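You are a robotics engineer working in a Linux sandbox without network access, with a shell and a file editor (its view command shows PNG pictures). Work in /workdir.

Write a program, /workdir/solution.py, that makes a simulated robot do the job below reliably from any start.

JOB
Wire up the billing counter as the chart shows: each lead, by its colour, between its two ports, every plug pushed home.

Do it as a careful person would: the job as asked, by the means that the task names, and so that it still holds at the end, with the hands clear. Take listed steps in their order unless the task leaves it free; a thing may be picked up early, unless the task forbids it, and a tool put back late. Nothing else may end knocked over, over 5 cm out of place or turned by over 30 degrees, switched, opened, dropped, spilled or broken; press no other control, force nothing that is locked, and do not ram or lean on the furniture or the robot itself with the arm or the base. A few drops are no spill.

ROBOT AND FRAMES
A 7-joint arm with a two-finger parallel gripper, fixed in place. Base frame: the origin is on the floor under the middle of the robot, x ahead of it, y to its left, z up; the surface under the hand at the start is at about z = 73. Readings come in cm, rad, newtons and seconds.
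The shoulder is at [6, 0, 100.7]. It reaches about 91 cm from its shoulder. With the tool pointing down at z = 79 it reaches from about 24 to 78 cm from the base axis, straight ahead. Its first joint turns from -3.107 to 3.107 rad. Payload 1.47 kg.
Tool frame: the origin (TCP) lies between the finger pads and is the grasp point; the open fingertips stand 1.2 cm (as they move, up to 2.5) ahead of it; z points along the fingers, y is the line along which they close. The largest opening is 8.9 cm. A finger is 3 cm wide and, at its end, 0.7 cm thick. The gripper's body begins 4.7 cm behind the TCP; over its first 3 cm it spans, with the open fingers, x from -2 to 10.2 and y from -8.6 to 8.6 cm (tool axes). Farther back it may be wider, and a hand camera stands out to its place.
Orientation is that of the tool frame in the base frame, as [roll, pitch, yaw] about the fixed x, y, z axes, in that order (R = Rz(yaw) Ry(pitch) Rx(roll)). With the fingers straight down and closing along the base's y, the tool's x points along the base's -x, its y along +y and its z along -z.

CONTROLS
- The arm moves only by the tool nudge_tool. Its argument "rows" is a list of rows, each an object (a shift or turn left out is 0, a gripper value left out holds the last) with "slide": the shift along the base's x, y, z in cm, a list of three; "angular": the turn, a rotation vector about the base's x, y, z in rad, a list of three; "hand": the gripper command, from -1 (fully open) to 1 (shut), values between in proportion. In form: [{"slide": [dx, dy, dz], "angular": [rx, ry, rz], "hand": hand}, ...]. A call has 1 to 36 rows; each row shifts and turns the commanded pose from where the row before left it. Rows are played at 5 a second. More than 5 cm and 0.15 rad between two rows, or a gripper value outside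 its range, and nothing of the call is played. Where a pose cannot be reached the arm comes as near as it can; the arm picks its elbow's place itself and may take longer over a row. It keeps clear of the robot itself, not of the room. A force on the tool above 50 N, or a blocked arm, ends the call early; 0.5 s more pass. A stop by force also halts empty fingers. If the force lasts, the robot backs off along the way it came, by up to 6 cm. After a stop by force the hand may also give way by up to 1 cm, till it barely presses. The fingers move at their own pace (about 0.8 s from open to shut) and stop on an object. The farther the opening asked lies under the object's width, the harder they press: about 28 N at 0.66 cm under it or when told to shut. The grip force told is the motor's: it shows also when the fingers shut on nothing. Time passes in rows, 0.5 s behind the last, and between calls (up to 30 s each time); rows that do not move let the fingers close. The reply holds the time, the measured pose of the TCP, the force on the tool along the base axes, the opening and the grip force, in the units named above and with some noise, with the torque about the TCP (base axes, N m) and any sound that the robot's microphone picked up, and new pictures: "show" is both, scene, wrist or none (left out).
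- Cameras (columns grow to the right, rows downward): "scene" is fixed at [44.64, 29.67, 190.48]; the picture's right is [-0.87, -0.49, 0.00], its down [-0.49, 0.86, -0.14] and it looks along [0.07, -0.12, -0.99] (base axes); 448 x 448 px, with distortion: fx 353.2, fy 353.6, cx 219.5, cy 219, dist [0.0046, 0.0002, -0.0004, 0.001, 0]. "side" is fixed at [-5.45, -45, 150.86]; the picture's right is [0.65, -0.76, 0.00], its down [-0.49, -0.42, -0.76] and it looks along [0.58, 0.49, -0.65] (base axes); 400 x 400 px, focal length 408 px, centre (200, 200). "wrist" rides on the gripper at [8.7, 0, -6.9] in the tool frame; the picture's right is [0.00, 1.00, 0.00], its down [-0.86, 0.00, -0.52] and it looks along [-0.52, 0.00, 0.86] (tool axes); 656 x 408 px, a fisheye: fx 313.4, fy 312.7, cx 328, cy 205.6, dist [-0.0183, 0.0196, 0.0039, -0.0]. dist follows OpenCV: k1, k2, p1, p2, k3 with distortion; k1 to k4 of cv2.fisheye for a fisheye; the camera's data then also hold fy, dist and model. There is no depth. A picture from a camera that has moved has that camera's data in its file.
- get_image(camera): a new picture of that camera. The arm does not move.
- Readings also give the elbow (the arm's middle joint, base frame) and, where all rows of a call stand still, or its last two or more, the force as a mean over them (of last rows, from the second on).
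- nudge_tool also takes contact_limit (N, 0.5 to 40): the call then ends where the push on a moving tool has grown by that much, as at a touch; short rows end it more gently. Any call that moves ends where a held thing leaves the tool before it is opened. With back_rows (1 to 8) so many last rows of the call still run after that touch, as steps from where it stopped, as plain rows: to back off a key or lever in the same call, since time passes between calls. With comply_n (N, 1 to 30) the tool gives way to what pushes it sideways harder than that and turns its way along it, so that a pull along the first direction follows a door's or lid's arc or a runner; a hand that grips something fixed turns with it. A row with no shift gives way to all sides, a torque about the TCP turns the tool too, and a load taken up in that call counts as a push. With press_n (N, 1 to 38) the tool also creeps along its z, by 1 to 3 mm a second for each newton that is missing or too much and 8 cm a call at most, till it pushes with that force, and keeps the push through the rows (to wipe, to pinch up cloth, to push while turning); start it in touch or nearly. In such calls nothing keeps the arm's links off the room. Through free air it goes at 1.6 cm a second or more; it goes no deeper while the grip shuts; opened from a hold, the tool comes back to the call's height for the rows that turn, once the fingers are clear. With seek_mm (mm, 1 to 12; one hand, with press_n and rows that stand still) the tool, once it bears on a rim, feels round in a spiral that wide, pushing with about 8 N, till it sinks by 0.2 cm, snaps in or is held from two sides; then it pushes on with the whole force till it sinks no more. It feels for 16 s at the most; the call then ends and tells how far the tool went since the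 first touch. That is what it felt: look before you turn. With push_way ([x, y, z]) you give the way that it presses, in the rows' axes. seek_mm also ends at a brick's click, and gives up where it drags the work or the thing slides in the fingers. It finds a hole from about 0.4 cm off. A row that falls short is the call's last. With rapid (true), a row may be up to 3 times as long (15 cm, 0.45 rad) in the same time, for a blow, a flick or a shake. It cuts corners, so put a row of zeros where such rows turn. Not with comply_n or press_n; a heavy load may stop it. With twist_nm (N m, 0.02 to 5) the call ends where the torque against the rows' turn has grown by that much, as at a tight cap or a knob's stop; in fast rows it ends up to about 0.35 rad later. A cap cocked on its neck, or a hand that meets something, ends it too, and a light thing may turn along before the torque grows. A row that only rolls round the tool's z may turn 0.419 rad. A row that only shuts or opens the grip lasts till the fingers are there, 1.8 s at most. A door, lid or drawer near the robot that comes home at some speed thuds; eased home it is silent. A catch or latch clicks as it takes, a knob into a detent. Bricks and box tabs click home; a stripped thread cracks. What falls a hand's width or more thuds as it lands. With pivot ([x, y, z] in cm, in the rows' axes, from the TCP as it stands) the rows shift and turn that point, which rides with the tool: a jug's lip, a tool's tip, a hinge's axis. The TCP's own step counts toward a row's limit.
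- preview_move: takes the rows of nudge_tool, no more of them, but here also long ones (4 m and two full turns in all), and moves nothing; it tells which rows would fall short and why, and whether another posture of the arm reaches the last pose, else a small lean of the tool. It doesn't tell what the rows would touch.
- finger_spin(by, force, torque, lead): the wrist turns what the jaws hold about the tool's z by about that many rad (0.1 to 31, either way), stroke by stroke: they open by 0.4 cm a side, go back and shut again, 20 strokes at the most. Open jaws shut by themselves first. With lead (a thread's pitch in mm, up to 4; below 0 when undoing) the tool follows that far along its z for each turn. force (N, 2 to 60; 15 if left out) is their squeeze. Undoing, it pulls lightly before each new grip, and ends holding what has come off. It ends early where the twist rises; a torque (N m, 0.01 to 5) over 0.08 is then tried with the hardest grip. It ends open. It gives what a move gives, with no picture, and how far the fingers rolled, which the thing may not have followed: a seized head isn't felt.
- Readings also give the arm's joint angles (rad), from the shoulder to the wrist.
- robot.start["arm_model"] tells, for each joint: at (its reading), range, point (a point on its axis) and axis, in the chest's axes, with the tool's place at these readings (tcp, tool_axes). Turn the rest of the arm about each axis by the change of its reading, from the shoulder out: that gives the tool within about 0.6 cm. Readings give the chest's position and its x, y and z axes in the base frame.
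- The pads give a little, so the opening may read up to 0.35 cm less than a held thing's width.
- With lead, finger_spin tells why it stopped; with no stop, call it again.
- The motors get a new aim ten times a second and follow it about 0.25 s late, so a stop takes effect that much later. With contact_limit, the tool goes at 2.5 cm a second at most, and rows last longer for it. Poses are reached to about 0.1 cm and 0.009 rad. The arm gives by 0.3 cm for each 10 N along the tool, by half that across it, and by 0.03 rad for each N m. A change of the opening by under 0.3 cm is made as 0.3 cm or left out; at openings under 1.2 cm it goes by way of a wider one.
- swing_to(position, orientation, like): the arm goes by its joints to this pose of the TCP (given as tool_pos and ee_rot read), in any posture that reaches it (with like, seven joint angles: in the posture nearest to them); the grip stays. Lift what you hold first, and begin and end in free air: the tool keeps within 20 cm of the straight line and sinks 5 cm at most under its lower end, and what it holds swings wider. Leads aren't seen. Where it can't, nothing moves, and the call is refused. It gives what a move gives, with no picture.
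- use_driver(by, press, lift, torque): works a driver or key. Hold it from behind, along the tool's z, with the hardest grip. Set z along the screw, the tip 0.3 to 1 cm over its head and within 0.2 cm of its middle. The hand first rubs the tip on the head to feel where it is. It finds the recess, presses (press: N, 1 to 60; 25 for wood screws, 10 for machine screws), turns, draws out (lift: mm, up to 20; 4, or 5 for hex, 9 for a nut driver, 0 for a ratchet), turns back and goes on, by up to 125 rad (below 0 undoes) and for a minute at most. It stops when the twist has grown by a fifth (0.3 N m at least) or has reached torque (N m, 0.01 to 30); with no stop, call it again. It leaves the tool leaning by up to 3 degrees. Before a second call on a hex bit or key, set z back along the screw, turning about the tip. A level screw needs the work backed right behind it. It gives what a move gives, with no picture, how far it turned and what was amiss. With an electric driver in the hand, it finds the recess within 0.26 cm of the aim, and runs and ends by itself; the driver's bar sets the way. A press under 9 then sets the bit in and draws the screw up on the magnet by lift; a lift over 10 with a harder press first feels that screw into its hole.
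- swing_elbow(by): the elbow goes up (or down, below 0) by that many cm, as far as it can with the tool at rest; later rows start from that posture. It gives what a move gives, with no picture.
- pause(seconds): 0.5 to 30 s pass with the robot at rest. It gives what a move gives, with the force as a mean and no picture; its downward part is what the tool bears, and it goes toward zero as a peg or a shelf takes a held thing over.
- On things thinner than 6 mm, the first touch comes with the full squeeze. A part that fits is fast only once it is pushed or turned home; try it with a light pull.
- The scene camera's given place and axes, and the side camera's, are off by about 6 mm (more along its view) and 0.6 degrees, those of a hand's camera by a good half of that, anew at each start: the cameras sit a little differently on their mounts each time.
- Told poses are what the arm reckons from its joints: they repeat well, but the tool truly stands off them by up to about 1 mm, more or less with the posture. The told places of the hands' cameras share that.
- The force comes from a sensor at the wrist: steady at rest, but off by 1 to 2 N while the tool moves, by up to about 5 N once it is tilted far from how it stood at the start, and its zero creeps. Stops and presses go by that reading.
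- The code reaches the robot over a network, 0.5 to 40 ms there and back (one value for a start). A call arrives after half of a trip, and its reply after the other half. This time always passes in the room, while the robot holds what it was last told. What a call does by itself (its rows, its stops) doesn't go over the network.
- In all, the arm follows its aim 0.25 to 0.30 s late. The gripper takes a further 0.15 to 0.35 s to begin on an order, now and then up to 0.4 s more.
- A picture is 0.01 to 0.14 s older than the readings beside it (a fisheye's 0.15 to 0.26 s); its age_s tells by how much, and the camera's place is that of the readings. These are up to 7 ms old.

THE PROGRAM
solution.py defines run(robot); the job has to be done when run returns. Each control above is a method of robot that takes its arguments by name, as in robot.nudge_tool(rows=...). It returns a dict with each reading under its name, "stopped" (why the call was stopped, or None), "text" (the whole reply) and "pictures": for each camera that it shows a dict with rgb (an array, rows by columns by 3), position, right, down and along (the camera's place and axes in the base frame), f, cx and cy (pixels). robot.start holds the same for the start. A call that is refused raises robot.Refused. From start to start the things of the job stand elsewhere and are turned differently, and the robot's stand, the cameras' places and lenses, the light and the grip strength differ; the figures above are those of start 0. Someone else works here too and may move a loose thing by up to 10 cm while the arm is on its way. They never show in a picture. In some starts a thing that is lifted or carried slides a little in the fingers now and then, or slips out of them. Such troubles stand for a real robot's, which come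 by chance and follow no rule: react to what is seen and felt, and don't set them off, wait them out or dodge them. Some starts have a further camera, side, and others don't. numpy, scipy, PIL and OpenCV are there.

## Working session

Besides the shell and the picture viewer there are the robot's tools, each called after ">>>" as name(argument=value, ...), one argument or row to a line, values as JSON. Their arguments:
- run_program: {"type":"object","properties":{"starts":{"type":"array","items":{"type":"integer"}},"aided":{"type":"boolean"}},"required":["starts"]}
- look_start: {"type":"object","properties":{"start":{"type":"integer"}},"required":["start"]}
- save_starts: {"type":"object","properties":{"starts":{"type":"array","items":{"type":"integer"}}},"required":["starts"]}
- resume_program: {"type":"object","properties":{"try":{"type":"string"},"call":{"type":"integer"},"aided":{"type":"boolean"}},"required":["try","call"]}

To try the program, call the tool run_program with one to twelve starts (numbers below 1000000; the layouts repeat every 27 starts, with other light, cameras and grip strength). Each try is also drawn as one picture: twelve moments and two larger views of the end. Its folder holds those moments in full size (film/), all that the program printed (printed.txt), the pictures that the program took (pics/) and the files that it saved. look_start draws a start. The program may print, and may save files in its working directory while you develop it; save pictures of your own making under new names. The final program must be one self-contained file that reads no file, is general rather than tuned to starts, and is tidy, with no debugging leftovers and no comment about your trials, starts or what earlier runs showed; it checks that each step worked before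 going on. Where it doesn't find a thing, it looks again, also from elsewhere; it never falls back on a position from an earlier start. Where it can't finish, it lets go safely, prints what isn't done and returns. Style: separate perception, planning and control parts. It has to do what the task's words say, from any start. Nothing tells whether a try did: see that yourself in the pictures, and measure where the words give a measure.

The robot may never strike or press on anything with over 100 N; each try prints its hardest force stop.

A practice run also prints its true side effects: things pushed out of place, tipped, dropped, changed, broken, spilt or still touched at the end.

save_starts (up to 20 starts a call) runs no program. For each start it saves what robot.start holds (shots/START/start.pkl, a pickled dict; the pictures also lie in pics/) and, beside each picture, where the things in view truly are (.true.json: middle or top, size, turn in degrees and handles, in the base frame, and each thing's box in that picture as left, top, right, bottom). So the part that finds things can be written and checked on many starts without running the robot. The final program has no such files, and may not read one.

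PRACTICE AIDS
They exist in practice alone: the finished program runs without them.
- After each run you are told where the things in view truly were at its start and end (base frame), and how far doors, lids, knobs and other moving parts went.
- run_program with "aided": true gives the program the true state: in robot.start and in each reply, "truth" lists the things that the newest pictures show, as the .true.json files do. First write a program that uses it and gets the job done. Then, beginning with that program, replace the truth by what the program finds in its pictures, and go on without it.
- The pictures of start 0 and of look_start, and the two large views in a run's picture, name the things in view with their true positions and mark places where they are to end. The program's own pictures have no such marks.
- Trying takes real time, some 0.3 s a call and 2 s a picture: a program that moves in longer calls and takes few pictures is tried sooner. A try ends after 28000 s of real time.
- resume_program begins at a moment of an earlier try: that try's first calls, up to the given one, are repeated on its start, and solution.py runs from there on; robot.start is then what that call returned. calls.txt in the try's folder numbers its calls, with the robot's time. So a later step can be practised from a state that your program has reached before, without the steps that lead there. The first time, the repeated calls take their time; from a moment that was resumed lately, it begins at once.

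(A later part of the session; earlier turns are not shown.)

```bash
cd /workdir; cat src/2_perception.py
```

```text
# =============================================================================
# Perception: colours, the row of devices, its ports, the chart and the plugs
# =============================================================================

HUES = {"red": 359, "orange": 25, "yellow": 48, "green": 143, "blue": 222, "purple": 263}


def grey(view):
    return view.rgb.astype(np.float32).mean(2)


def blur(image, sigma):
    return cv2.GaussianBlur(image, (0, 0), sigma)


def open_pixels(view, margin=4):
    """1 where the picture shows the room, 0 on the fingers and outside the lens."""
    height, width = view.rgb.shape[:2]
    mask = np.zeros((height, width), np.uint8)
    mask[1:-1, 1:-1] = 1
    if view.fisheye:
        columns, rows = np.meshgrid(np.arange(width), np.arange(height))
        mask[np.hypot(columns - view.centre[0], rows - view.centre[1]) > 1.04 * view.focal[0]] = 0
    if view.tool:
        for low, high in finger_boxes(view.gap):
            pixels = view.project(view.tool.place(box_points(low, high, 1.0)))
            cv2.fillConvexPoly(mask, cv2.convexHull(np.round(pixels).astype(np.int32)), 0)
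    return cv2.erode(mask, np.ones((2 * margin + 1,) * 2, np.uint8)).astype(np.float32)


def balanced(view):
    """The picture divided by its white, which is taken from its grey parts."""
    image = view.rgb.astype(np.float32)
    pixels = blur(image, 1.5)[::4, ::4].reshape(-1, 3)
    top = pixels.max(1)
    plain = pixels[(top - pixels.min(1) < 0.25 * top) & (top > 30) & (top < 245)]
    bright = plain[plain.sum(1) >= np.median(plain.sum(1))]
    return image / np.median(bright, axis=0)


class Colours:
    """Which lead colour each pixel of a view shows, and how strongly."""

    def __init__(self, view):
        self.view = view
        self.image = balanced(view)
        hue, saturation, value = cv2.split(cv2.cvtColor(blur(self.image, 1.0), cv2.COLOR_RGB2HSV))
        apart = np.abs((hue[..., None] - np.float32(list(HUES.values())) + 180) % 360 - 180)
        vivid = (saturation > 0.28) & (saturation * value > 0.08) & (apart.min(2) < 24)
        self.index = np.where(vivid, apart.argmin(2), -1)
        self.chroma = np.ptp(blur(self.image, 0.6), axis=2)
        self.open = open_pixels(view)

    def mask(self, colour):
        return np.float32(self.index == list(HUES).index(colour))

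    def others(self, colour):
        return np.float32(self.index >= 0) - self.mask(colour)

    def cover(self, colour):
        """How much of each pixel the colour covers, from 0 to 1."""
        chroma = self.chroma * cv2.dilate(self.mask(colour), np.ones((3, 3))) * (1 - self.others(colour))
        full = np.maximum(blur(cv2.dilate(blur(chroma, 0.7), np.ones((5, 5))), 0.7), 0.1)
        return np.clip(2 * chroma / full - 0.5, 0, 1)


# --- the row of devices ------------------------------------------------------

def find_row(views, shoulder):
    """The line where the light counter meets the dark devices, and the middle of it."""
    step, reach = 0.5, 100.0
    corner = np.array([shoulder[0] - reach, shoulder[1] - reach, NOMINAL_TABLE_Z])
    grid = plane_grid(corner, ahead(0), leftward(0), (2 * reach, 2 * reach), step)
    edges = []
    for view in views:
        light = view.sample(blur(balanced(view).max(2), 0.7), grid)
        known = cv2.erode(view.sample(open_pixels(view), grid), np.ones((5, 5))) > 0.99
        level = blur(np.log(light + 0.05), 1.0)
        down, right = np.gradient(level)
        rows, columns = np.nonzero(known & (np.hypot(down, right) > 0.06))
        fall = -np.column_stack([right[rows, columns], down[rows, columns]])
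        fall /= np.linalg.norm(fall, axis=1, keepdims=True)

        def beside(distance):
            where = [rows + fall[:, 1] * distance / step, columns + fall[:, 0] * distance / step]
            return ndimage.map_coordinates(light, where, order=1)

        counter = np.min([beside(-d) for d in (1.5, 3.0)], axis=0)
        device = np.max([beside(d) for d in (1.5, 2.5, 3.5)], axis=0)
        keep = (counter > 0.55) & (device < 0.62 * counter)
        edges.append(np.column_stack([grid[rows, columns, :2], fall])[keep])
    edges = np.vstack(edges)
    best = None
    for heading in np.radians(np.arange(-120, 120, 1.0)):
        forward = ahead(heading)[:2]
        points = edges[edges[:, 2:] @ forward > 0.95, :2]
        depth = (points - shoulder[:2]) @ forward
        votes = np.convolve(np.histogram(depth, np.arange(38, 78, 0.5))[0], np.ones(4), "same")
        if best is None or votes.max() > best[0]:
            best = votes.max(), heading, points[np.abs(depth - 38 - 0.5 * votes.argmax()) < 1.5]
    votes, heading, points = best
    if votes < 100:
        return None
    middle = np.median(points @ leftward(heading)[:2])
    return Row(heading, float(np.median(points @ ahead(heading)[:2]))), float(middle)


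# --- labels and ports ----------------------------------------------------------

FACE_STEP = 0.04
LABEL_RISE = 2.1
PATCH_HALF = (2.0, 2.0)


@dataclass(frozen=True, eq=False)
class Port:
    """A port's centre, the look of it and its label, and how well each kind's outline fits it."""
    centre: np.ndarray
    patch: np.ndarray
    outlines: np.ndarray

    @property
    def anchor(self):
        return self.centre + UP * LABEL_RISE / 2


def face_grid(row, middle, half):
    """Points of an upright window on the devices' fronts, as seen from before them."""
    left = leftward(row.heading)
    return plane_grid(middle + half[0] * left + half[1] * UP, -left, -UP, 2 * np.array(half), FACE_STEP)


def face_detail(view, grid, margin=3):
    """The fine detail that a view shows in a window, and where the window is visible."""
    image, seen = view.sample(grey(view), grid), view.sample(open_pixels(view, margin), grid) > 0.99
    weight = seen.astype(np.float32)
    fine, coarse = (blur(image * weight, sigma) / (blur(weight, sigma) + 1e-6) for sigma in (1.2, 7.0))
    return (fine - coarse) / (coarse + 10) * weight, weight


def face_window(width, height):
    return round(width / FACE_STEP), round(height / FACE_STEP)


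def find_labels(view, row):
    """Places near the camera where a word stands over a port: (clearness, point midway between them)."""
    grid = face_grid(row, row.to_base([0, row.to_row(view.position)[1], 9.5]), (18.0, 6.5))
    detail, seen = face_detail(view, grid)
    down, right = np.gradient(cv2.blur(detail, face_window(0.04, 0.28)))
    strokes = np.minimum(*(cv2.blur(np.maximum(sign * right, 0), face_window(0.84, 0.76)) for sign in (1, -1)))
    word = cv2.blur(cv2.erode(strokes, np.ones(face_window(0.76, 0.04)[::-1])), face_window(1.48, 0.2))
    busy = cv2.blur(np.abs(right) + np.abs(down), face_window(2.2, 0.28))
    clearness = word / (np.roll(busy, -round(1.15 / FACE_STEP), 0) + 0.002)
    peaks = word >= cv2.dilate(word, np.ones(face_window(4.5, 5.0)[::-1]))
    whole = cv2.erode(seen, np.ones(face_window(2.0, 2.2)[::-1]), borderValue=0) > 0
    found = peaks & whole & (clearness > 0.55)
    return [(float(clear), anchor) for clear, anchor in zip(clearness[found], grid[found] - UP * LABEL_RISE / 2)
            if find_opening(face_detail(view, face_grid(row, anchor, PATCH_HALF))[0])[1].max() > 0.016]


def locate_patch(view, row, anchor, patch, reach):
    """Where on the face a view shows a patch that is expected at anchor, and how well it fits."""
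    detail, seen = face_detail(view, face_grid(row, anchor, np.add(PATCH_HALF, reach)))

    def sums(image, template):
        return cv2.matchTemplate(image, template, cv2.TM_CCORR)

    energy = sums(seen, patch ** 2)
    match = sums(detail, patch) / np.sqrt(np.maximum(energy * sums(detail ** 2, np.ones_like(patch)), 1e-6))
    match[energy < 0.25 * np.sum(patch ** 2)] = 0
    down, right = np.unravel_index(match.argmax(), match.shape)
    if not (0 < down < match.shape[0] - 1 and 0 < right < match.shape[1] - 1):
        return anchor, 0.0
    shift = (peak_at(match[down], right), peak_at(match[:, right], down))
    right_by, down_by = np.array(shift) * FACE_STEP - reach
    return anchor - right_by * leftward(row.heading) - down_by * UP, float(match.max())


def peak_at(values, index):
    """The place of a maximum between its neighbours."""
    before, top, after = values[index - 1:index + 2]
    return index + 0.5 * (before - after) / min(before - 2 * top + after, -1e-9)


def frontal(view, row, point):
    """How finely a view resolves the face at a point."""
    sight = point - view.position
    return max(sight @ ahead(row.heading), 0) ** 2 / (sight @ sight) ** 2


def fuse_patch(views, row, anchor):
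    grid = face_grid(row, anchor, PATCH_HALF)
    weights = np.array([frontal(view, row, anchor) for view in views]) ** 2
    total = count = 1e-9
    for view, weight in zip(views, weights / weights.max()):
        if weight > 0.05:
            detail, seen = face_detail(view, grid)
            total, count = total + weight * detail, count + weight * seen
    return np.float32(total / count)


def track(views, row, source, anchor, reach):
    """The pixels at which the views see the patch that one of them shows at anchor."""
    patch = face_detail(views[source], face_grid(row, anchor, PATCH_HALF))[0]
    pixels = {source: views[source].project(anchor)}
    for index, view in enumerate(views):
        if index != source and frontal(view, row, anchor) > 0.2 * frontal(views[source], row, anchor):
            point, fit = locate_patch(view, row, anchor, patch, reach)
            if fit > 0.72:
                pixels[index] = view.project(point)
    return pixels


def adjust(views, tracks, points, mount):
    """The points and the camera's mounting error that best explain the tracks."""
    seen = [[index for index, pixels in enumerate(tracks) if number in pixels] for number in range(len(views))]

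    def misfit(values):
        places = values[6:].reshape(-1, 3)
        errors = [(view.mounted(values[:6]).project(places[some]) - [tracks[index][number] for index in some]).ravel()
                  for number, (view, some) in enumerate(zip(views, seen)) if some]
        return np.concatenate(errors + [values[:3] / 0.4, values[3:6] / 0.01, 0.01 * (places - points).ravel()])

    values = least_squares(misfit, np.concatenate([mount, np.ravel(points)]), loss="soft_l1", f_scale=0.7,
                           x_scale="jac", max_nfev=30).x
    return values[6:].reshape(-1, 3), values[:6]


def fit_front(points, row):
    """The upright plane that holds most of the points, and which points those are."""
    best = np.zeros(len(points), bool)
    for first, second in itertools.combinations(points, 2):
        normal = leftward(heading_of(second - first))
        if abs(normal @ ahead(row.heading)) > 0.99:
            best = max(best, np.abs((points - first) @ normal) < 0.35, key=np.sum)
    if best.sum() < 4:
        raise Trouble("the fronts of the devices were not found")
    local = row.to_row(points[best])
    heading = row.heading - math.atan(np.polyfit(local[:, 1], local[:, 0], 1)[0])
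    return replace(row, heading=heading, distance=float(np.mean(points[best] @ ahead(heading)))), best


def outline_sides(kind, frame):
    """Filters for the four sides of a port's outline, each with the axis across it."""
    half = (np.array(kind.opening) / 2 + frame) / FACE_STEP
    x, y = np.meshgrid(np.arange(-26, 27), np.arange(-26, 27))
    for axis, across, lengthwise in ((0, x, y), (1, y, x)):
        for sign in (1, -1):
            if kind.round:
                side = np.exp(-(np.hypot(x, y) - half[0]) ** 2 / 8) * (sign * across > np.abs(lengthwise))
            else:
                side = np.exp(-(sign * across - half[axis]) ** 2 / 8) * (np.abs(lengthwise) < half[1 - axis])
            yield axis, np.float32(side / side.sum())


def find_opening(patch):
    """The middle of the port in a patch, as (right, down), and how clearly each kind's outline shows."""
    slopes = [np.abs(slope) for slope in np.gradient(patch)[::-1]]
    framed = np.mean(patch[:len(patch) // 2] ** 3) > 0
    scores = np.array([np.prod([cv2.filter2D(slopes[axis], -1, side).clip(0) for axis, side in
                                outline_sides(kind, 0.1 * framed)], 0) ** 0.25 for kind in KINDS])
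    right, down = np.round((np.array(PATCH_HALF) + [0, LABEL_RISE / 2]) / FACE_STEP).astype(int)
    window = scores[:, down - 12:down + 13, right - 22:right + 23]
    best, y, x = np.add(np.unravel_index(window.argmax(), window.shape), [0, down - 12, right - 22])
    middle = np.array([peak_at(scores[best, y], x), peak_at(scores[best, :, x], y)]) * FACE_STEP - PATCH_HALF
    return middle, scores[:, y, x]


def survey_ports(raw_views, row):
    """From views along the row: its plane, its ports, and the mounting error of the hand's camera."""
    mount = np.zeros(6)
    seeds = [(clearness * frontal(view, row, anchor), index, anchor) for index, view in enumerate(raw_views)
             for clearness, anchor in find_labels(view, row)]
    chosen = []
    for _, source, anchor in sorted(seeds, key=lambda seed: -seed[0]):
        if all(np.linalg.norm(anchor - other) > 2.8 for _, other in chosen):
            chosen.append((source, anchor))
    sources, points = np.array([source for source, _ in chosen]), np.array([anchor for _, anchor in chosen])
    for reach in (1.6, 0.6):
        views = [view.mounted(mount) for view in raw_views]
        tracks = [track(views, row, source, anchor, reach) for source, anchor in zip(sources, points)]
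        kept = [index for index, pixels in enumerate(tracks) if len(pixels) >= 2]
        if len(kept) < 4:
            raise Trouble("too few port labels were seen")
        points, mount = adjust(raw_views, [tracks[index] for index in kept], points[kept], mount)
        row, on_front = fit_front(points, row)
        sources, points = sources[kept][on_front], points[on_front]
    views, ports = [view.mounted(mount) for view in raw_views], []
    for anchor in row.to_base(row.to_row(points) * [0, 1, 1]):
        offset, outlines = find_opening(fuse_patch(views, row, anchor))
        centre = anchor - offset[0] * leftward(row.heading) - offset[1] * UP
        if outlines.max() > 0.02 and all(np.linalg.norm(centre - port.centre) > 3.3 for port in ports):
            ports.append(Port(centre, fuse_patch(views, row, centre + UP * LABEL_RISE / 2), outlines))
    return row, ports, mount


# --- the chart -------------------------------------------------------------------

CHART_STEP = 0.1


def read_chart(view, row):
    """The colours of the chart's sockets, as (upper tier, lower tier) from left to right, or None."""
    corner = row.to_base([20.0, row.to_row(view.position)[1] + 36.0, 50.0])
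    grid = plane_grid(corner, -leftward(row.heading), -UP, (72.0, 30.0), CHART_STEP)
    colours = Colours(view)
    paper = cv2.blur(view.sample(np.float32(colours.image.min(2) > 0.45), grid), (41, 41)) > 0.3
    sockets = []
    for colour in HUES:
        strength = colours.chroma * colours.mask(colour) * colours.open
        bulk = cv2.blur(view.sample(strength, grid), (17, 11)) * paper
        least, ends = max(0.05, 0.6 * bulk.max()), []
        while len(ends) < 2 and bulk.max() > least:
            down, right = np.unravel_index(bulk.argmax(), bulk.shape)
            ends.append((right, down, colour))
            cv2.circle(bulk, (int(right), int(down)), 25, 0, -1)
        if len(ends) == 1:
            return None
        sockets += ends
    if not sockets:
        return None
    heights = np.array([down for _, down, _ in sockets]) * CHART_STEP
    upper, lower = heights < heights.min() + 1.2, heights > heights.max() - 1.2
    if np.any(upper == lower):
        return None
    return tuple([colour for _, _, colour in sorted(itertools.compress(sockets, tier))] for tier in (upper, lower))


# --- plugs -------------------------------------------------------------------------

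EDGE_RADIUS = 0.16


@dataclass(frozen=True, eq=False)
class Plug:
    """A plug; its pose lies in the middle of its body, with x towards the nose."""
    colour: str
    kind: Kind
    pose: Pose
    fit: float = 1.0

    @property
    def heading(self):
        return heading_of(self.pose.axes[:, 0])

    def corners(self, margin=0.0):
        half = np.array([BODY_LENGTH, self.kind.width, self.kind.height]) / 2 + margin
        return self.pose.place(half * np.array(list(itertools.product((-1, 1), repeat=3))))


def segment_distance(points, start, end):
    """How far 2-D points are from a segment, and how far along it they lie (0 to 1)."""
    run, offset = end - start, points - start
    part = np.clip(offset @ run / (run @ run + 1e-12), 0, 1)
    return np.hypot(offset[:, 0] - part * run[0], offset[:, 1] - part * run[1]), part


class Window:
    """The part of a view around a plug, flattened, to compare the plug's colour with its model."""

    def __init__(self, colours, plug, gripped=False):
        view, sight = colours.view, plug.pose.position - colours.view.position
        distance = np.linalg.norm(sight)
        side = np.cross(sight, view.axes[:, 1])
        axes = np.column_stack([side, np.cross(sight, side), sight])
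        self.camera = Pose(view.position, axes / np.linalg.norm(axes, axis=0))
        self.step = max(1 / view.focal[0], 0.06 / distance)
        offsets = np.arange(-3.6 / distance, 3.6 / distance, self.step)
        flat = np.stack(np.meshgrid(offsets, offsets), -1)
        rays = self.camera.place(np.dstack([flat, np.ones(flat.shape[:2])]))
        usable = 1 - cv2.dilate(colours.others(plug.colour), np.ones((3, 3)))
        keep = view.sample(usable if gripped else usable * colours.open, rays) > 0.9
        keep &= np.linalg.norm(flat, axis=2) < 3.6 / distance
        self.points = flat[keep].astype(np.float32)
        self.cover = view.sample(colours.cover(plug.colour), rays)[keep]
        self.body_pixels = 4.0 / (distance * self.step) ** 2

    def distance_to(self, plug):
        """How many pixels each point lies outside the outline of the plug's body, boot and first bit of cord."""
        tail = plug.pose.place([[-BODY_LENGTH / 2 - back, 0, 0] for back in (0.0, BOOT_LENGTH - 0.2, BOOT_LENGTH + 0.8)])
        local = self.camera.local(np.vstack([plug.corners(-EDGE_RADIUS), tail]))
        flat, depth = np.float32(local[:, :2] / local[:, 2:]), local[:, 2]
        hull = cv2.convexHull(flat[:8])[:, 0]
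        edges = list(zip(hull, np.roll(hull, -1, 0)))
        inside = np.all([(self.points - a) @ np.float32([a[1] - b[1], b[0] - a[0]]) > 0 for a, b in edges], 0)
        body = np.min([segment_distance(self.points, a, b)[0] for a, b in edges], 0) * ~inside
        boot, part = segment_distance(self.points, flat[8], flat[9])
        cord = segment_distance(self.points, flat[9], flat[10])[0]
        return np.minimum.reduce([body - EDGE_RADIUS / depth[:8].mean(), boot - (0.42 - 0.12 * part) / depth[8],
                                  cord - CORD_RADIUS / depth[9]]) / self.step

    def misfit(self, plug):
        return np.clip(0.5 - self.distance_to(plug) / 2, 0, 1) - self.cover

    def cost(self, plug):
        return float(np.sum(self.misfit(plug) ** 2)) / self.body_pixels

    def agreement(self, plug):
        """1 if the colour fills the plug's outline and nothing around it."""
        distance = self.distance_to(plug)
        near = distance < 0.25 * math.sqrt(self.body_pixels)
        model = np.clip(0.5 - distance / 2, 0, 1)
        return float(1 - np.abs(model - self.cover)[near].sum() / max(model.sum(), self.body_pixels))


def fit_plug(windows, plug, freedom):
    """The pose near a plug's that best matches the windows.

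    freedom tells how far the plug may be expected to be shifted along, and turned about, its own axes.
    """
    freedom = np.array(freedom, float)
    free = freedom > 0

    def moved(values):
        change = np.zeros(6)
        change[free] = values * freedom[free]
        return replace(plug, pose=plug.pose.then(Pose(change[:3], turn(change[3:]))))

    def misfit(values):
        return np.concatenate([window.misfit(moved(values - 1)) for window in windows] + [0.7 * (values - 1)])

    best = moved(least_squares(misfit, np.ones(free.sum()), diff_step=0.01, loss="soft_l1", f_scale=0.4,
                               max_nfev=15, ftol=1e-4, xtol=1e-3).x - 1)
    return replace(best, fit=float(np.mean([window.agreement(best) for window in windows])))


def lying(colour, kind, point, heading, table_z, on_side=False):
    height = table_z + (kind.width if on_side else kind.height) / 2
    return Plug(colour, kind, Pose(np.array([point[0], point[1], height]), level_axes(heading, 0, on_side * math.pi / 2)))


def outline_pixels(view, plug, margin):
    mask = np.zeros(view.rgb.shape[:2], np.float32)
    return cv2.fillConvexPoly(mask, cv2.convexHull(np.round(view.project(plug.corners(margin))).astype(np.int32)), 1)


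def find_plugs(colours, row, colour, kind, seated):
    """The loose plugs of one colour that a view shows on the counter, best first."""
    view, step = colours.view, 0.1
    corner = row.to_base([0.5, row.to_row(view.position)[1] + 45.0, 0.8])
    grid = plane_grid(corner, -leftward(row.heading), -ahead(row.heading), (90.0, 45.0), step)
    cover = colours.cover(colour) * colours.open
    for plug in seated:
        cover *= 1 - outline_pixels(view, plug, 0.3)
    plugs = []
    for _ in range(4):
        bulk = blur(view.sample(cover, grid), 0.55 / step)
        if bulk.max() < 0.55:
            break
        point = grid[np.unravel_index(bulk.argmax(), bulk.shape)]
        guesses = [lying(colour, kind, point, heading, row.table_z) for heading in np.arange(16) * math.pi / 8]
        window = Window(colours, guesses[0])
        first = min(guesses, key=window.cost)
        plug = min((fit_plug([window], lying(colour, kind, point, first.heading + flip, row.table_z), (1, 1, 0, 0, 0, 0.5))
                    for flip in (0, math.pi)), key=window.cost)
        cover *= (1 - outline_pixels(view, plug, 0.3)) * (1 - outline_pixels(view, first, -0.2))
        if plug.fit > 0.6 and all(np.linalg.norm(plug.pose.position - other.pose.position) > 1.3 for other in plugs):
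            plugs.append(plug)
    return sorted(plugs, key=lambda plug: -plug.fit)
```

```bash
cd /workdir; cat src/3_planning.py src/4_control.py dev/tail_survey.py dev/surv.py dev/base.py dev/t_kind.py
```

```text
# =============================================================================
# Planning: postures, viewpoints, grasps and the order of the work
# =============================================================================

class Kinematics:
    """The arm's model, used to choose between its postures before it moves."""

    def __init__(self, start):
        model = start["arm_model"]
        chest = Pose(np.array(start["chest position"]), np.array(start["chest axes"]).T)
        self.zero, self.limits = np.array(model["at"]), np.array(model["range"])
        self.points = chest.place(model["point"])
        self.directions = np.array(model["axis"]) @ chest.axes.T
        self.tool = chest.then(Pose(np.array(model["tcp"]), np.array(model["tool_axes"]).T))
        self.shoulder = self.points[1]

    def forward(self, joints):
        """The tool's pose, and how each joint shifts it (in units of 30 cm) and turns it."""
        link, points, directions = Pose(np.zeros(3), np.eye(3)), [], []
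        for point, direction, angle in zip(self.points, self.directions, joints - self.zero):
            points.append(link.place(point))
            directions.append(link.axes @ direction)
            rotation = turn(direction * angle)
            link = link.then(Pose(point - rotation @ point, rotation))
        tool = link.then(self.tool)
        return tool, np.hstack([np.cross(directions, tool.position - points) / 30, directions]).T

    def solve(self, pose, joints):
        """Joint angles near the given ones that reach a pose, or None."""
        low, high = self.limits[:, 0] + 0.03, self.limits[:, 1] - 0.03
        low[3] = 0.7
        for _ in range(25):
            tool, jacobian = self.forward(joints)
            shift, rotation = tool.gap_to(pose)
            error = np.concatenate([shift / 30, rotation])
            if np.linalg.norm(error) < 3e-3:
                return joints
            free = np.ones(7, bool)
            for _ in range(2):
                usable = jacobian * free
                step = usable.T @ np.linalg.solve(usable @ usable.T + 1e-4 * np.eye(6), error)
                free &= ~(((joints <= low) & (step < 0)) | ((joints >= high) & (step > 0)))
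            joints = np.clip(joints + step * min(1.0, 0.4 / np.abs(step).max()), low, high)
        return None

    def bearing(self, pose):
        return heading_of(pose.position - self.shoulder)

    def twist(self, pose):
        """How far the hand is turned to the right of the arm's bearing.

        With no twist the last joint is just beyond either end of its range, so the arm has two
        postures: side 1 for twists above zero, and side -1 for those below.
        """
        return wrap(self.bearing(pose) - heading_of(pose.axes[:, 1]) + math.pi / 2)

    def posture(self, pose, side):
        """The plain, elbow-up joint angles for a pose, or None if it is out of reach."""
        last = np.clip(self.twist(pose) - side * math.pi, -3.0, 3.0)
        return self.solve(pose, np.array([self.bearing(pose), 0.3, 0.0, 1.9, 0.0, 0.8, last]))

    def reaches(self, pose):
        return self.posture(pose, 1 if self.twist(pose) > 0 else -1) is not None

    def for_side(self, pose, side):
        """The pose, turned just enough to suit a side."""
        lack = max(0.0, 0.15 - side * self.twist(pose))
        return Pose(pose.position, turn(-side * lack * UP) @ pose.axes)


def hub_pose(row, shoulder, lateral):
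    """A pose high above the counter where the hand can turn freely."""
    into, left, _ = row.to_row(shoulder)
    return row.tool_pose([max(-22.0, min(into + 34, -16.0)), np.clip(lateral, left - 45, left + 45), 24.0])


def survey_pose(row, lateral, number, side):
    """Viewpoints along the row; they differ in turn, which reveals how the camera is mounted."""
    height, tilt, heading, roll = ((15.5, 0.3, -0.12, 0.0), (17.5, 0.15, -0.4, 0.0),
                                   (10.0, 0.22, -0.1, 0.25), (15.5, 0.35, 0.25, -0.15))[number % 4]
    return row.tool_pose([-7.5, lateral, height], tilt, side * heading, side * roll)


def chart_pose(row, lateral):
    return row.tool_pose([-17.0, lateral, 47.0], 0.65)


# =============================================================================
# Control: moving, looking, gripping and pushing
# =============================================================================

MAX_ROWS = 36
SETTLING_ROWS = [{}] * 3


def hand_value(gap):
    return float(np.clip(1 - 2 * gap / FULL_GAP, -1, 1))


def tool_pose_of(reply):
    return Pose(np.array(reply["tool_pos"], float), Rotation.from_euler("xyz", reply["ee_rot"]).as_matrix())


def rows_for(start, path):
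    steps = (before.gap_to(after) for before, after in zip([start] + path, path))
    return [{"slide": shift.tolist(), "angular": rotation.tolist()} for shift, rotation in steps]


class Arm:
    """The robot's controls together with its latest readings."""

    def __init__(self, robot):
        self.robot, self.reply = robot, robot.start
        self.model = Kinematics(robot.start)
        self.mount = np.zeros(6)

    @property
    def pose(self):
        return tool_pose_of(self.reply)

    @property
    def gap(self):
        return self.reply["finger_gap"]

    @property
    def force(self):
        return np.array(self.reply["force"], float)

    @property
    def joints(self):
        return np.array(self.reply["joint angles"], float)

    def view(self):
        """The hand camera's picture that came with the latest reply."""
        return View.of(self.reply["pictures"]["wrist"], self.pose, self.gap).mounted(self.mount)

    def play(self, rows, **options):
        self.reply = self.robot.nudge_tool(rows=rows, **options)

    def go(self, *poses, step=4.5, gap=None, limit=None, look=False):
        """Move through poses.  False if something is in the way; Trouble if they are out of reach."""
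        rows = rows_for(self.pose, along(self.pose, poses, step))
        if gap is not None:
            rows[0]["hand"] = hand_value(gap)
        if look:
            rows += SETTLING_ROWS
        for first in range(0, len(rows), MAX_ROWS):
            options = {"contact_limit": limit} if limit else {}
            if look and first + MAX_ROWS >= len(rows):
                options["show"] = "wrist"
            self.play(rows[first:first + MAX_ROWS], **options)
            if self.reply["stopped"]:
                return False
        shift, rotation = self.pose.gap_to(poses[-1])
        if np.linalg.norm(shift) > 1.0 or np.linalg.norm(rotation) > 0.06:
            raise Trouble("a pose was out of the arm's reach")
        return True

    def look(self, *poses, gap=None):
        """The hand camera's view, at rest, from the last of the poses."""
        if not self.go(*poses or [self.pose], gap=gap, look=True):
            raise Trouble("the hand met something on its way to a viewpoint")
        return self.view()

    def swing(self, pose, side):
        """Go to a pose in free air by the joints, and end in the plain posture of a side."""
        pose = self.model.for_side(pose, side)
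        like = self.model.posture(pose, side)
        if like is None:
            raise Trouble("a pose was out of the arm's reach")
        self.reply = self.robot.swing_to(position=pose.position.tolist(), like=like.tolist(),
                                         orientation=Rotation.from_matrix(pose.axes).as_euler("xyz").tolist())
        if self.reply["stopped"]:
            raise Trouble("the arm met something while it swung round")


import pickle
def flat(V): return [dict(vars(v),tool=vars(v.tool)) for v in V]
def run(robot):
    np.set_printoptions(precision=2,suppress=True,linewidth=200)
    arm=Arm(robot); sh=arm.model.shoulder
    def log(w): open('log.txt','a').write(f"{w} t {arm.reply['time_s']} {arm.pose.position} {arm.joints} {arm.reply['stopped']}\n")
    row,middle=find_row([arm.view(),View.of(robot.start['pictures']['scene'])],sh)
    views=[]; extra=[]
    centre=row.to_row(sh)[1]
    first=1 if arm.joints[6]<0 else -1
    for side in (first,-first):
        lateral=centre+side*3.5; outermost=lateral
        arm.swing(hub_pose(row,sh,centre+side*18),side); log('hub')
        extra.append(arm.look())
        for n in range(12):
            pose=survey_pose(row,lateral,n,side)
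            if not arm.model.reaches(pose):
                log(f'unreachable {lateral}'); pose=survey_pose(row,lateral,3,side)
                if not arm.model.reaches(pose): log('really'); break
            try: v=arm.look(pose)
            except Trouble as e: log(str(e)); break
            log(f'station {lateral:.1f}'); views.append(v)
            L=[row.to_row(p)[1]*side for p in find_labels(v,row)]
            outermost=side*max([outermost*side]+L)
            if n>1 and (lateral-outermost)*side>0: break
            lateral+=side*7
        arm.go(hub_pose(row,sh,row.to_row(arm.pose.position)[1]))
    pickle.dump((flat(views),flat(extra),vars(row)),open('survey.pkl','wb'))
    row,ports,mount=survey_ports(views,row); print(row,mount.round(4).tolist(),len(ports),len(views))
    L=[row.to_row(p.centre)[1] for p in ports]; mid=(max(L)+min(L))/2
    print('dist',row.distance-sh@ahead(row.heading),'ends',min(L)-row.to_row(sh)[1],max(L)-row.to_row(sh)[1])
    p=chart_pose(row,mid); side=1 if arm.model.twist(p)>0 else -1
    arm.swing(hub_pose(row,sh,mid),side)
    extra.append(arm.look(arm.model.for_side(p,side))); log('chart')
    pickle.dump((flat(extra),vars(row),mount,[vars(p) for p in ports]),open('chart.pkl','wb'))
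import sys,glob,time,pickle; sys.path.insert(0,'/workdir/dev')
from sol import *; from base import loadpic,save,gam
np.set_printoptions(precision=3,suppress=True,linewidth=200)
def unflat(V): return [View(**dict(v,tool=Pose(**v['tool']))) for v in V]
def ld(d):
    v,e,r=pickle.load(open(d+'/survey.pkl','rb')); return unflat(v),unflat(e),Row(**r)
def ldc(d):
    e,r,m,p=pickle.load(open(d+'/chart.pkl','rb')); return unflat(e),Row(**r),m,p
LOW=np.array([0,-10,-20,-52.75,-61.05,-67.05,-79.05]); UPP=-30.13-4.2*np.arange(5)
import numpy as np, cv2, math
from scipy.spatial.transform import Rotation as Rot
def unit(v):
    v=np.asarray(v,float); return v/np.linalg.norm(v)
def rpy(r): return Rot.from_euler('xyz',r).as_matrix()
def to_rpy(R): return Rot.from_matrix(R).as_euler('xyz')
def tool_R(heading,tilt=0.0):
    """fingers down, leaning forward by tilt; camera behind"""
    f=np.array([math.cos(heading),math.sin(heading),0]); up=np.array([0,0,1.]); l=np.cross(up,f)
    z=f*math.sin(tilt)-up*math.cos(tilt); return np.column_stack([np.cross(l,z),l,z])
class Arm:
    def __init__(s,start):
        m=start['arm_model']; s.at=np.array(m['at']); s.rng=np.array(m['range'])
        C=np.array(start['chest axes']).T; c=np.array(start['chest position'])
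        s.pt=np.array(m['point'])@C.T+c; s.ax=np.array([unit(a) for a in m['axis']])@C.T
        s.tcp=C@np.array(m['tcp'])+c; s.R=Rot.from_matrix(C@np.array(m['tool_axes']).T).as_matrix()
    def fk(s,q):
        R=np.eye(3); t=np.zeros(3); P=[];A=[]
        for i in range(7):
            P.append(R@s.pt[i]+t); A.append(R@s.ax[i])
            Ri=cv2.Rodrigues(s.ax[i]*(q[i]-s.at[i]))[0]
            t=R@(s.pt[i]-Ri@s.pt[i])+t; R=R@Ri
        return R@s.tcp+t,R@s.R,np.array(P),np.array(A)
    def ik(s,p,R,q0,w=None,it=60):
        q=np.array(q0,float)
        for k in range(it):
            t,Rt,P,A=s.fk(q)
            e=np.r_[(p-t)/30,cv2.Rodrigues(R@Rt.T)[0].ravel()]
            if np.linalg.norm(e)<1e-4: return q
            J=np.vstack([np.cross(A,t-P).T/30,A.T])
            d=J.T@np.linalg.solve(J@J.T+1e-4*np.eye(6),e)
            q=q+d*min(1,0.4/np.abs(d).max())
        return None
class Cam:
    def __init__(s,pic):
        s.rgb=pic.get('rgb'); s.p=np.array(pic['position'],float)
        s.R=Rot.from_matrix(np.column_stack([pic['right'],pic['down'],pic['along']])).as_matrix()
        s.f=np.array([pic['f'],pic.get('fy',pic['f'])]); s.c=np.array([pic['cx'],pic['cy']])
        s.model=pic.get('model'); s.k=np.array(pic.get('dist',[0]*5),float)
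    def project(s,P):
        P=np.asarray(P,float); X=(P-s.p)@s.R
        if s.model=='fisheye':
            r=np.hypot(X[...,0],X[...,1])+1e-12; t=np.arctan2(r,X[...,2]); t2=t*t; k=s.k
            d=t*(1+t2*(k[0]+t2*(k[1]+t2*(k[2]+t2*k[3]))))
            return X[...,:2]*(d/r)[...,None]*s.f+s.c
        x=X[...,:2]/X[...,2:]; r2=(x**2).sum(-1,keepdims=True)
        return x*(1+s.k[0]*r2+s.k[1]*r2*r2)*s.f+s.c
    def ray(s,uv):
        x=(np.asarray(uv,float)-s.c)/s.f
        if s.model=='fisheye':
            d=np.linalg.norm(x,axis=-1)+1e-12; t=d.copy(); k=s.k
            for _ in range(8):
                t2=t*t; t=d/(1+t2*(k[0]+t2*(k[1]+t2*(k[2]+t2*k[3]))))
            v=np.concatenate([x*(np.sin(t)/d)[...,None],np.cos(t)[...,None]],-1)
        else:
            v=np.concatenate([x,np.ones_like(x[...,:1])],-1); v/=np.linalg.norm(v,axis=-1,keepdims=True)
        return v@s.R.T
    def on_z(s,uv,z):
        r=s.ray(uv); return s.p+r*((z-s.p[2])/r[...,2])[...,None]
    def warp(s,o,u,v,nu,nv):
        I,J=np.meshgrid(np.arange(nu),np.arange(nv))
        uv=s.project(np.array(o)+I[...,None]*np.array(u)+J[...,None]*np.array(v)).astype(np.float32)
        return cv2.remap(s.rgb,uv[...,0],uv[...,1],cv2.INTER_CUBIC)
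class Mover:
    def __init__(s,robot):
        s.r=robot; s.last=robot.start; s.arm=Arm(robot.start) if 'arm_model' in robot.start else None
    @property
    def p(s): return np.array(s.last['tool_pos'])
    @property
    def R(s): return rpy(s.last['ee_rot'])
    @property
    def q(s): return np.array(s.last['joint angles'])
    def rows(s,p,R,step=4.0,turn=0.13):
        d=np.array(p)-s.p; w=Rot.from_matrix(R@s.R.T).as_rotvec()
        n=max(1,math.ceil(np.linalg.norm(d)/step),math.ceil(np.linalg.norm(w)/turn))
        return [dict(slide=(d/n).tolist(),angular=(w/n).tolist()) for _ in range(n)]
    def go(s,p,R=None,hand=None,step=4.0,**kw):
        rows=s.rows(p,s.R if R is None else R,step)
        if hand is not None: rows[0]['hand']=hand
        for i in range(0,len(rows),36):
            s.last=s.r.nudge_tool(rows=rows[i:i+36],**kw)
        s.log('go',p); return s.last
    def nudge(s,rows,**kw):
        s.last=s.r.nudge_tool(rows=rows,**kw); s.log('nudge'); return s.last
    def swing(s,p,R,like=None):
        kw={} if like is None else dict(like=[float(x) for x in like])
        s.last=s.r.swing_to(position=[float(x) for x in p],orientation=to_rpy(R).tolist(),**kw); s.log('swing',p)
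    def log(s,what,p=None):
        l=s.last; print(what,None if p is None else np.round(p,2),'t',l['time_s'],'pos',l['tool_pos'],'rot',l['ee_rot'],'F',l['force'],'gap',l['finger_gap'],l['grasp_force'],'q',l['joint angles'],l['stopped'])
    def snap(s,cam='wrist'):
        r=s.r.get_image(camera=cam); return r['pictures'][cam]
def loadpic(f):
    import json
    d=json.load(open(f[:-4]+'.json')); d['rgb']=cv2.imread(f)[...,::-1].copy(); return d
def gam(im,g=0.7): return (255*(np.clip(im,0,255)/255.)**g).astype(np.uint8)
def save(n,im): cv2.imwrite('/workdir/tmp/'+n,np.ascontiguousarray(im[...,::-1] if im.ndim==3 else im))
def fwd(h): return np.array([math.cos(h),math.sin(h),0.])
def hand_for(gap): return float(np.clip(1-gap/4.45,-1,1))
from surv import *
for s in range(12):
    d=f'/workdir/runs/012_start{s}'
    V,_,r0=ld(d); r,ports,m=survey_ports(V,r0)
    ports.sort(key=lambda p:(r.to_row(p.centre)[2]>7,-r.to_row(p.centre)[1]))
    print(s,' '.join(f"{KINDS[p.outlines.argmax()].name[:3]}{np.sort(p.outlines)[-1]/np.sort(p.outlines)[-2]:.2f}" for p in ports))
    L=np.array([r.to_row(p.centre) for p in ports]); o=L[-1,1]-UPP[-1]; ref=np.r_[LOW,UPP]+o
    print('    y',np.array([y-ref[np.abs(ref-y).argmin()] for y in L[:,1]]).round(2),'z',L[:,2].round(2))
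```

View /workdir/start0/pics/000_scene.png

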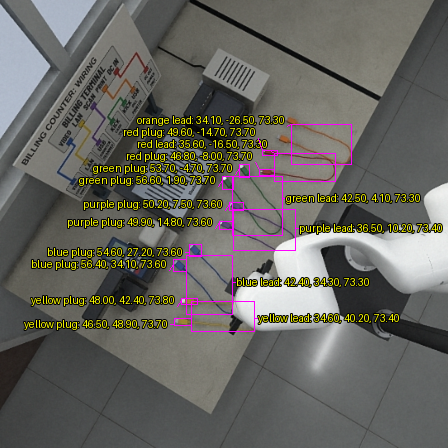

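```bash
cd /workdir; ls runs/006_start0 runs/006_start0/pics runs/012_start0 runs/012_start0/pics | head -100; cat runs/006_start0/printed.txt | cut -c1-330 | head -60; cat dev/t_plug.py; ls shots/0
```

```text
runs/006_start0:
calls.txt
film
film.png
pics
printed.txt
solution.py

runs/006_start0/pics:
000_scene.json
000_scene.png
000_side.json
000_side.png
000_wrist.json
000_wrist.png
002_wrist.json
002_wrist.png
006_wrist.json
006_wrist.png
008_wrist.json
008_wrist.png
010_wrist.json
010_wrist.png
013_wrist.json
013_wrist.png
016_wrist.json
016_wrist.png
021_wrist.json
021_wrist.png
026_wrist.json
026_wrist.png
031_wrist.json
031_wrist.png
035_wrist.json
035_wrist.png
040_wrist.json
040_wrist.png
043_wrist.json
043_wrist.png
045_wrist.json
045_wrist.png

runs/012_start0:
calls.txt
chart.pkl
film
film.png
log.txt
pics
printed.txt
solution.py
survey.pkl

runs/012_start0/pics:
000_scene.json
000_scene.png
000_side.json
000_side.png
000_wrist.json
000_wrist.png
002_wrist.json
002_wrist.png
003_wrist.json
003_wrist.png
005_wrist.json
005_wrist.png
006_wrist.json
006_wrist.png
007_wrist.json
007_wrist.png
009_wrist.json
009_wrist.png
010_wrist.json
010_wrist.png
011_wrist.json
011_wrist.png
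013_wrist.json
013_wrist.png
017_wrist.json
017_wrist.png
018_wrist.json
018_wrist.png
019_wrist.json
019_wrist.png
021_wrist.json
021_wrist.png
022_wrist.json
022_wrist.png
023_wrist.json
023_wrist.png
028_wrist.json
028_wrist.png
go [49.01 14.74 81.9 ] t 2.4 pos [49.04, 14.69, 81.92] rot [3.141, 0.262, -3.07] F [-0.7, 0.5, -0.2] gap 3.56 0.1 q [0.555, 0.091, -0.22, 2.515, -0.171, 0.29, -2.717] None
nudge None t 3.1 pos [49.03, 14.73, 81.94] rot [3.141, 0.264, -3.07] F [-0.5, 0.5, 0.0] gap 3.56 0.0 q [0.557, 0.091, -0.222, 2.515, -0.175, 0.288, -2.712] None
go [49.01 14.74 75.9 ] t 4.5 pos [49.05, 14.73, 75.86] rot [3.141, 0.264, -3.07] F [-0.4, 0.6, 0.0] gap 3.56 0.0 q [0.532, 0.283, -0.199, 2.515, -0.169, 0.096, -2.698] None
go [49.01 14.74 75.9 ] t 5.3 pos [49.0, 14.73, 75.83] rot [3.141, 0.264, -3.07] F [-0.5, 0.4, 0.0] gap 3.56 0.0 q [0.534, 0.283, -0.201, 2.517, -0.169, 0.096, -2.698] None
nudge None t 6.0 pos [49.01, 14.73, 75.84] rot [3.141, 0.264, -3.07] F [-0.3, 0.4, 0.0] gap 3.56 0.1 q [0.534, 0.283, -0.201, 2.517, -0.169, 0.096, -2.698] None
nudge None t 7.4 pos [49.0, 14.69, 75.94] rot [-3.14, 0.258, -3.073] F [-0.5, 0.5, 0.0] gap 1.82 28.0 q [0.536, 0.279, -0.202, 2.515, -0.169, 0.106, -2.695] None
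nudge None t 8.2 pos [49.0, 14.69, 75.94] rot [-3.14, 0.258, -3.073] F [-0.5, 0.5, 0.0] gap 1.82 27.7 q [0.536, 0.279, -0.202, 2.515, -0.169, 0.106, -2.695] None
in hand [-1.7771081   0.          2.88896207]
go [49.   14.69 79.94] t 8.9 pos [48.95, 14.66, 79.87] rot [-3.138, 0.258, -3.073] F [-0.8, 0.2, 0.0] gap 1.82 28.0 q [0.532, 0.15, -0.199, 2.519, -0.183, 0.23, -2.697] None
nudge None t 9.7 pos [48.99, 14.68, 79.87] rot [-3.14, 0.258, -3.073] F [-0.6, 0.2, -0.3] gap 1.82 27.4 q [0.532, 0.152, -0.199, 2.519, -0.183, 0.229, -2.697] None
go [54.93 29.53 79.41] t 11.8 pos [54.89, 29.49, 79.44] rot [3.138, 0.269, -3.141] F [-0.5, 0.5, -0.2] gap 1.82 27.9 q [0.749, 0.463, -0.185, 2.051, -0.157, 0.414, -2.414] None
nudge None t 13.4 pos [54.95, 29.62, 79.44] rot [3.138, 0.269, -3.141] F [-0.7, 0.4, 0.0] gap 1.82 28.0 q [0.749, 0.466, -0.185, 2.046, -0.157, 0.417, -2.412] None
go [57.63 29.53 79.41] t 14.3 pos [57.62, 29.49, 79.38] rot [-3.14, 0.262, -3.14] F [-0.6, 0.5, -0.3] gap 1.82 27.4 q [0.695, 0.525, -0.159, 1.943, -0.134, 0.461, -2.463] None
go [57.63 29.53 79.41] t 15.1 pos [57.61, 29.5, 79.51] rot [-3.14, 0.262, -3.14] F [-0.6, 0.4, -0.3] gap 1.82 28.0 q [0.695, 0.522, -0.159, 1.944, -0.136, 0.463, -2.463] None
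nudge None t 15.8 pos [57.61, 29.5, 79.49] rot [-3.14, 0.262, -3.14] F [-0.5, 0.3, -0.3] gap 1.82 28.7 q [0.695, 0.524, -0.159, 1.944, -0.136, 0.463, -2.463] None
nudge None t 17.0 pos [57.69, 29.53, 79.5] rot [-3.14, 0.262, -3.14] F [-0.3, 0.2, -0.3] gap 1.82 28.0 q [0.695, 0.525, -0.159, 1.939, -0.134, 0.464, -2.463] None
[-1.23525625e+00 -6.75633395e-04  8.99242940e-02] [-0.05, -0.05, -0.01] []
nudge None t 18.2 pos [57.85, 29.51, 79.48] rot [-3.14, 0.262, -3.14] F [-0.7, 0.1, -0.4] gap 1.82 28.0 q [0.691, 0.529, -0.157, 1.936, -0.134, 0.466, -2.464] None
[-1.07525625 -0.02067563  0.06992429] [-0.02, -0.1, 0.0] []
nudge None t 19.3 pos [57.91, 29.55, 79.45] rot [-3.14, 0.262, -3.14] F [-0.5, 0.4, -0.5] gap 1.82 28.0 q [0.691, 0.531, -0.157, 1.93, -0.134, 0.468, -2.466] None
[-1.01525625  0.01932437  0.03992429] [-0.06, -0.09, -0.01] []
nudge None t 20.5 pos [58.06, 29.48, 79.43] rot [-3.14, 0.26, -3.14] F [-0.9, 0.2, -0.5] gap 1.82 28.4 q [0.688, 0.534, -0.155, 1.925, -0.133, 0.469, -2.47] None
[-0.86992132 -0.05068306  0.01499948] [-0.05, -0.13, 0.0] []
nudge None t 21.7 pos [58.08, 29.51, 79.38] rot [-3.14, 0.256, -3.14] F [-2.1, 0.0, -2.2] gap 1.82 27.6 q [0.686, 0.538, -0.154, 1.922, -0.131, 0.475, -2.471] None
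[-0.85928096 -0.02069797 -0.04482211] [-0.07, 0.03, -0.02] []
nudge None t 22.8 pos [58.13, 29.53, 79.39] rot [-3.14, 0.256, -3.14] F [-3.1, 0.6, -2.7] gap 1.82 27.7 q [0.682, 0.538, -0.152, 1.92, -0.129, 0.475, -2.475] None
[-8.09280963e-01 -6.97969931e-04 -3.48221133e-02] [-0.05, 0.05, 0.0] []
nudge None t 24.0 pos [58.21, 29.53, 79.37] rot [-3.14, 0.255, -3.14] F [-5.0, -0.3, -1.8] gap 1.82 27.8 q [0.681, 0.541, -0.15, 1.915, -0.127, 0.48, -2.475] None
[-7.31627007e-01 -7.01706370e-04 -5.72716553e-02] [-0.05, 0.07, -0.03] []
nudge None t 25.1 pos [58.23, 29.54, 79.37] rot [-3.138, 0.255, -3.14] F [-5.8, -0.3, -1.5] gap 1.82 27.4 q [0.681, 0.541, -0.15, 1.913, -0.127, 0.482, -2.475] None
[-0.71162158  0.00352039 -0.05725716] [-0.08, 0.07, -0.03] []
nudge None t 26.3 pos [58.28, 29.55, 79.39] rot [-3.138, 0.253, -3.14] F [-7.4, -0.3, -0.9] gap 1.82 28.5 q [0.679, 0.543, -0.148, 1.909, -0.127, 0.483, -2.478] None
[-0.66632099  0.01351291 -0.04214919] [-0.07, 0.08, -0.03] []
nudge None t 27.5 pos [58.3, 29.55, 79.39] rot [-3.138, 0.252, -3.14] F [-8.2, -0.6, -0.5] gap 1.82 28.4 q [0.677, 0.545, -0.147, 1.908, -0.126, 0.485, -2.478] None
[-0.64867435  0.01350916 -0.04459168] [-0.08, 0.1, -0.04] []
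nudge None t 28.6 pos [58.31, 29.55, 79.39] rot [-3.138, 0.252, -3.14] F [-8.7, -0.7, -0.5] gap 1.82 28.1 q [0.677, 0.545, -0.147, 1.906, -0.126, 0.487, -2.478] None
[-0.63867435  0.01350916 -0.04459168] [-0.1, 0.09, -0.05] []
nudge None t 29.8 pos [58.36, 29.59, 79.41] rot [-3.14, 0.246, 3.136] F [-11.3, -1.2, 0.8] gap 1.82 28.0 q [0.674, 0.548, -0.145, 1.897, -0.12, 0.496, -2.477] None
[-0.60291924  0.04182485 -0.03921161] [-0.1, 0.18, -0.06] []
nudge None t 31.0 pos [58.43, 29.61, 79.4] rot [-3.138, 0.246, 3.136] F [-12.0, -1.8, 0.8] gap 1.82 27.2 q [0.674, 0.55, -0.143, 1.894, -0.12, 0.499, -2.477] None
[-0.5329552   0.05604706 -0.04919708] [-0.11, 0.16, -0.08] []
nudge None t 32.1 pos [58.46, 29.61, 79.4] rot [-3.138, 0.244, 3.136] F [-13.6, -1.8, 1.4] gap 1.82 27.9 q [0.672, 0.552, -0.141, 1.89, -0.119, 0.503, -2.48] None
[-0.50769837  0.05607358 -0.05404662] [-0.11, 0.17, -0.07] []
nudge None t 33.3 pos [58.47, 29.61, 79.4] rot [-3.138, 0.243, 3.136] F [-14.2, -1.8, 1.6] gap 1.82 28.7 q [0.672, 0.552, -0.141, 1.888, -0.119, 0.503, -2.48] None
[-0.50007359  0.05608687 -0.05646783] [-0.13, 0.19, -0.09] []
nudge None t 34.4 pos [58.49, 29.63, 79.42] rot [-3.136, 0.243, 3.136] F [-15.7, -2.8, 2.4] gap 1.82 28.4 q [0.672, 0.553, -0.141, 1.887, -0.119, 0.508, -2.48] None
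[-0.48011229  0.07030913 -0.03644208] [-0.13, 0.2, -0.1] []
nudge None t 35.6 pos [58.5, 29.63, 79.42] rot [-3.136, 0.239, 3.138] F [-18.6, -3.2, 3.7] gap 1.82 27.5 q [0.668, 0.555, -0.14, 1.883, -0.119, 0.511, -2.482] None
[-0.47958279  0.07518318 -0.0461031 ] [-0.14, 0.2, -0.12] []
nudge None t 36.8 pos [58.5, 29.63, 79.42] rot [-3.136, 0.239, 3.138] F [-18.5, -3.2, 3.7] gap 1.82 27.8 q [0.668, 0.555, -0.14, 1.883, -0.119, 0.511, -2.482] None
[-0.47958279  0.07518318 -0.0461031 ] [-0.15, 0.21, -0.12] []
nudge None t 37.9 pos [58.58, 29.65, 79.43] rot [-3.136, 0.239, 3.138] F [-19.6, -3.4, 4.3] gap 1.82 28.0 q [0.667, 0.557, -0.138, 1.88, -0.117, 0.513, -2.485] None
[-0.39958279  0.09518318 -0.0361031 ] [-0.13, 0.2, -0.11] []
nudge None t 39.1 pos [58.59, 29.66, 79.43] rot [-3.134, 0.236, 3.138] F [-23.1, -4.7, 6.1] gap 1.82 28.0 q [0.665, 0.559, -0.136, 1.874, -0.117, 0.52, -2.485] None
[-0.39678155  0.09943121 -0.04328679] [-0.17, 0.25, -0.15] []
nudge None t 41.1 pos [58.6, 29.66, 79.46] rot [-3.134, 0.236, 3.138] F [-0.3, 0.3, 0.1] gap 3.0 0.0 q [0.663, 0.555, -0.134, 1.876, -0.119, 0.52, -2.484] None
nudge None t 41.9 pos [58.58, 29.66, 79.44] rot [-3.134, 0.234, 3.138] F [-0.2, 0.4, -0.2] gap 3.0 0.1 q [0.663, 0.557, -0.134, 1.876, -0.119, 0.52, -2.484] None
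go [57.58 29.66 82.44] t 42.8 pos [58.63, 29.54, 82.46] rot [3.133, 0.288, -3.141] F [-0.5, 0.4, -0.3] gap 3.0 0.1 q [0.681, 0.476, -0.152, 1.927, -0.155, 0.496, -2.461] None
nudge None t 43.5 pos [58.64, 29.55, 82.46] rot [3.133, 0.288, -3.141] F [-0.6, 0.3, -0.2] gap 3.0 0.0 q [0.681, 0.478, -0.15, 1.927, -0.155, 0.497, -2.461] None
from surv import *
import json
K=dict(blue=KINDS[0],purple=KINDS[1],orange=KINDS[1],yellow=KINDS[2],green=KINDS[2],red=KINDS[3])
def truth(s):
    T={}
    for f in glob.glob(f'/workdir/shots/{s}/**/*.true.json',recursive=True):
        d=json.load(open(f)); d=d if isinstance(d,list) else d['things']
        for t in d:
            if 'plug' in t['name']: T[tuple(t['centre'])]=t
    return list(T.values())
def draw(im,v,p,k=1):
    c=v.project(p.corners())*k
    cv2.polylines(im,[cv2.convexHull(np.int32(np.round(c*16+8*(k-1))))],True,(255,255,255),1,cv2.LINE_AA,4)
    a,b=np.int32(v.project(p.pose.place([[0,0,0],[2.4,0,0]]))*k); cv2.line(im,tuple(a.tolist()),tuple(b.tolist()),(0,0,0),1)
if __name__=='__main__':
  out=[]
  for s in range(12):
    d=f'/workdir/runs/012_start{s}'
    E,row,m,P=ldc(d); T=truth(s); print(s,read_chart(E[-1],row)==(['blue','yellow','purple','orange','red'],['blue','yellow','purple','green','green','orange','red']),end=' ')
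    errs=[];fits=[];t=time.time()
    for v in E[:2]:
        v=v.mounted(m); C=Colours(v); im=gam(v.rgb)
        for c in HUES:
            for p in find_plugs(C,row,c,K[c],[]):
                draw(im,v,p); fits.append(p.fit)
                tt=[t_ for t_ in T if t_['name'].startswith(c)]
                if tt and abs(row.to_row(p.pose.position)[1]-row.to_row(v.position)[1])<25:
                    mid=p.pose.place([(p.kind.nose-1)/2,0,0]); t_=min(tt,key=lambda t_:np.linalg.norm(mid-t_['centre']))
                    errs.append([*((mid-t_['centre'])@p.pose.axes)[:2],math.degrees(wrap(p.heading-math.radians(t_['yaw']+90)))])
        out.append(im[::-1,::-1])
    errs=np.array(errs); print(len(fits),'fit',np.sort(fits)[:3].round(2),'mean',errs.mean(0).round(2),'max',np.abs(errs).max(0).round(2),round(time.time()-t,1))
  save('s.png',np.vstack([np.hstack(out[i:i+3]) for i in range(0,12,3)]))
pics
start.pkl
```

```bash
cd /workdir; cat dev/sheet.py; python3 dev/sheet.py tmp/a.png 2 1.2 runs/006_start0/pics/0{02,06,08,10,13,45}_wrist.png; python3 dev/sheet.py tmp/b.png 2 1.2 runs/012_start0/pics/002_wrist.png runs/012_start0/pics/017_wrist.png runs/012_start5/pics/002_wrist.png runs/012_start3/pics/002_wrist.png runs/012_start1/pics/002_wrist.png runs/012_start6/pics/002_wrist.png; ls tmp | head -50
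```

```text
import sys,cv2,glob,numpy as np
def sheet(files,out,cols=3,scale=1.0,gamma=0.7,rot=True):
    ims=[]
    for f in files:
        im=cv2.imread(f)
        if rot and 'wrist' in f: im=im[::-1,::-1]
        im=(255*(im/255.)**gamma).astype(np.uint8)
        im=cv2.resize(im,None,fx=scale,fy=scale,interpolation=cv2.INTER_CUBIC)
        cv2.putText(im,f.split('/')[-1],(5,15),0,0.5,(0,255,255),1); ims.append(im)
    h=max(i.shape[0] for i in ims); w=max(i.shape[1] for i in ims)
    ims=[cv2.copyMakeBorder(i,0,h-i.shape[0],0,w-i.shape[1],0) for i in ims]
    while len(ims)%cols: ims.append(ims[0]*0)
    cv2.imwrite(out,np.vstack([np.hstack(ims[i:i+cols]) for i in range(0,len(ims),cols)]))
if __name__=='__main__':
    sheet(sys.argv[4:],sys.argv[1],int(sys.argv[2]),float(sys.argv[3]))
a.png
b.png
fing.png
front.png
plugs.png
ports.png
rows.pkl
rows.png
s.png
s2.png
scene0.png
scene1.png
scene2.png
scene_big.png
side0.png
side1.png
side2.png
side_big.png
top.png
wrist0.png
wrist1.png
wrist2.png
wrist_big.png
```

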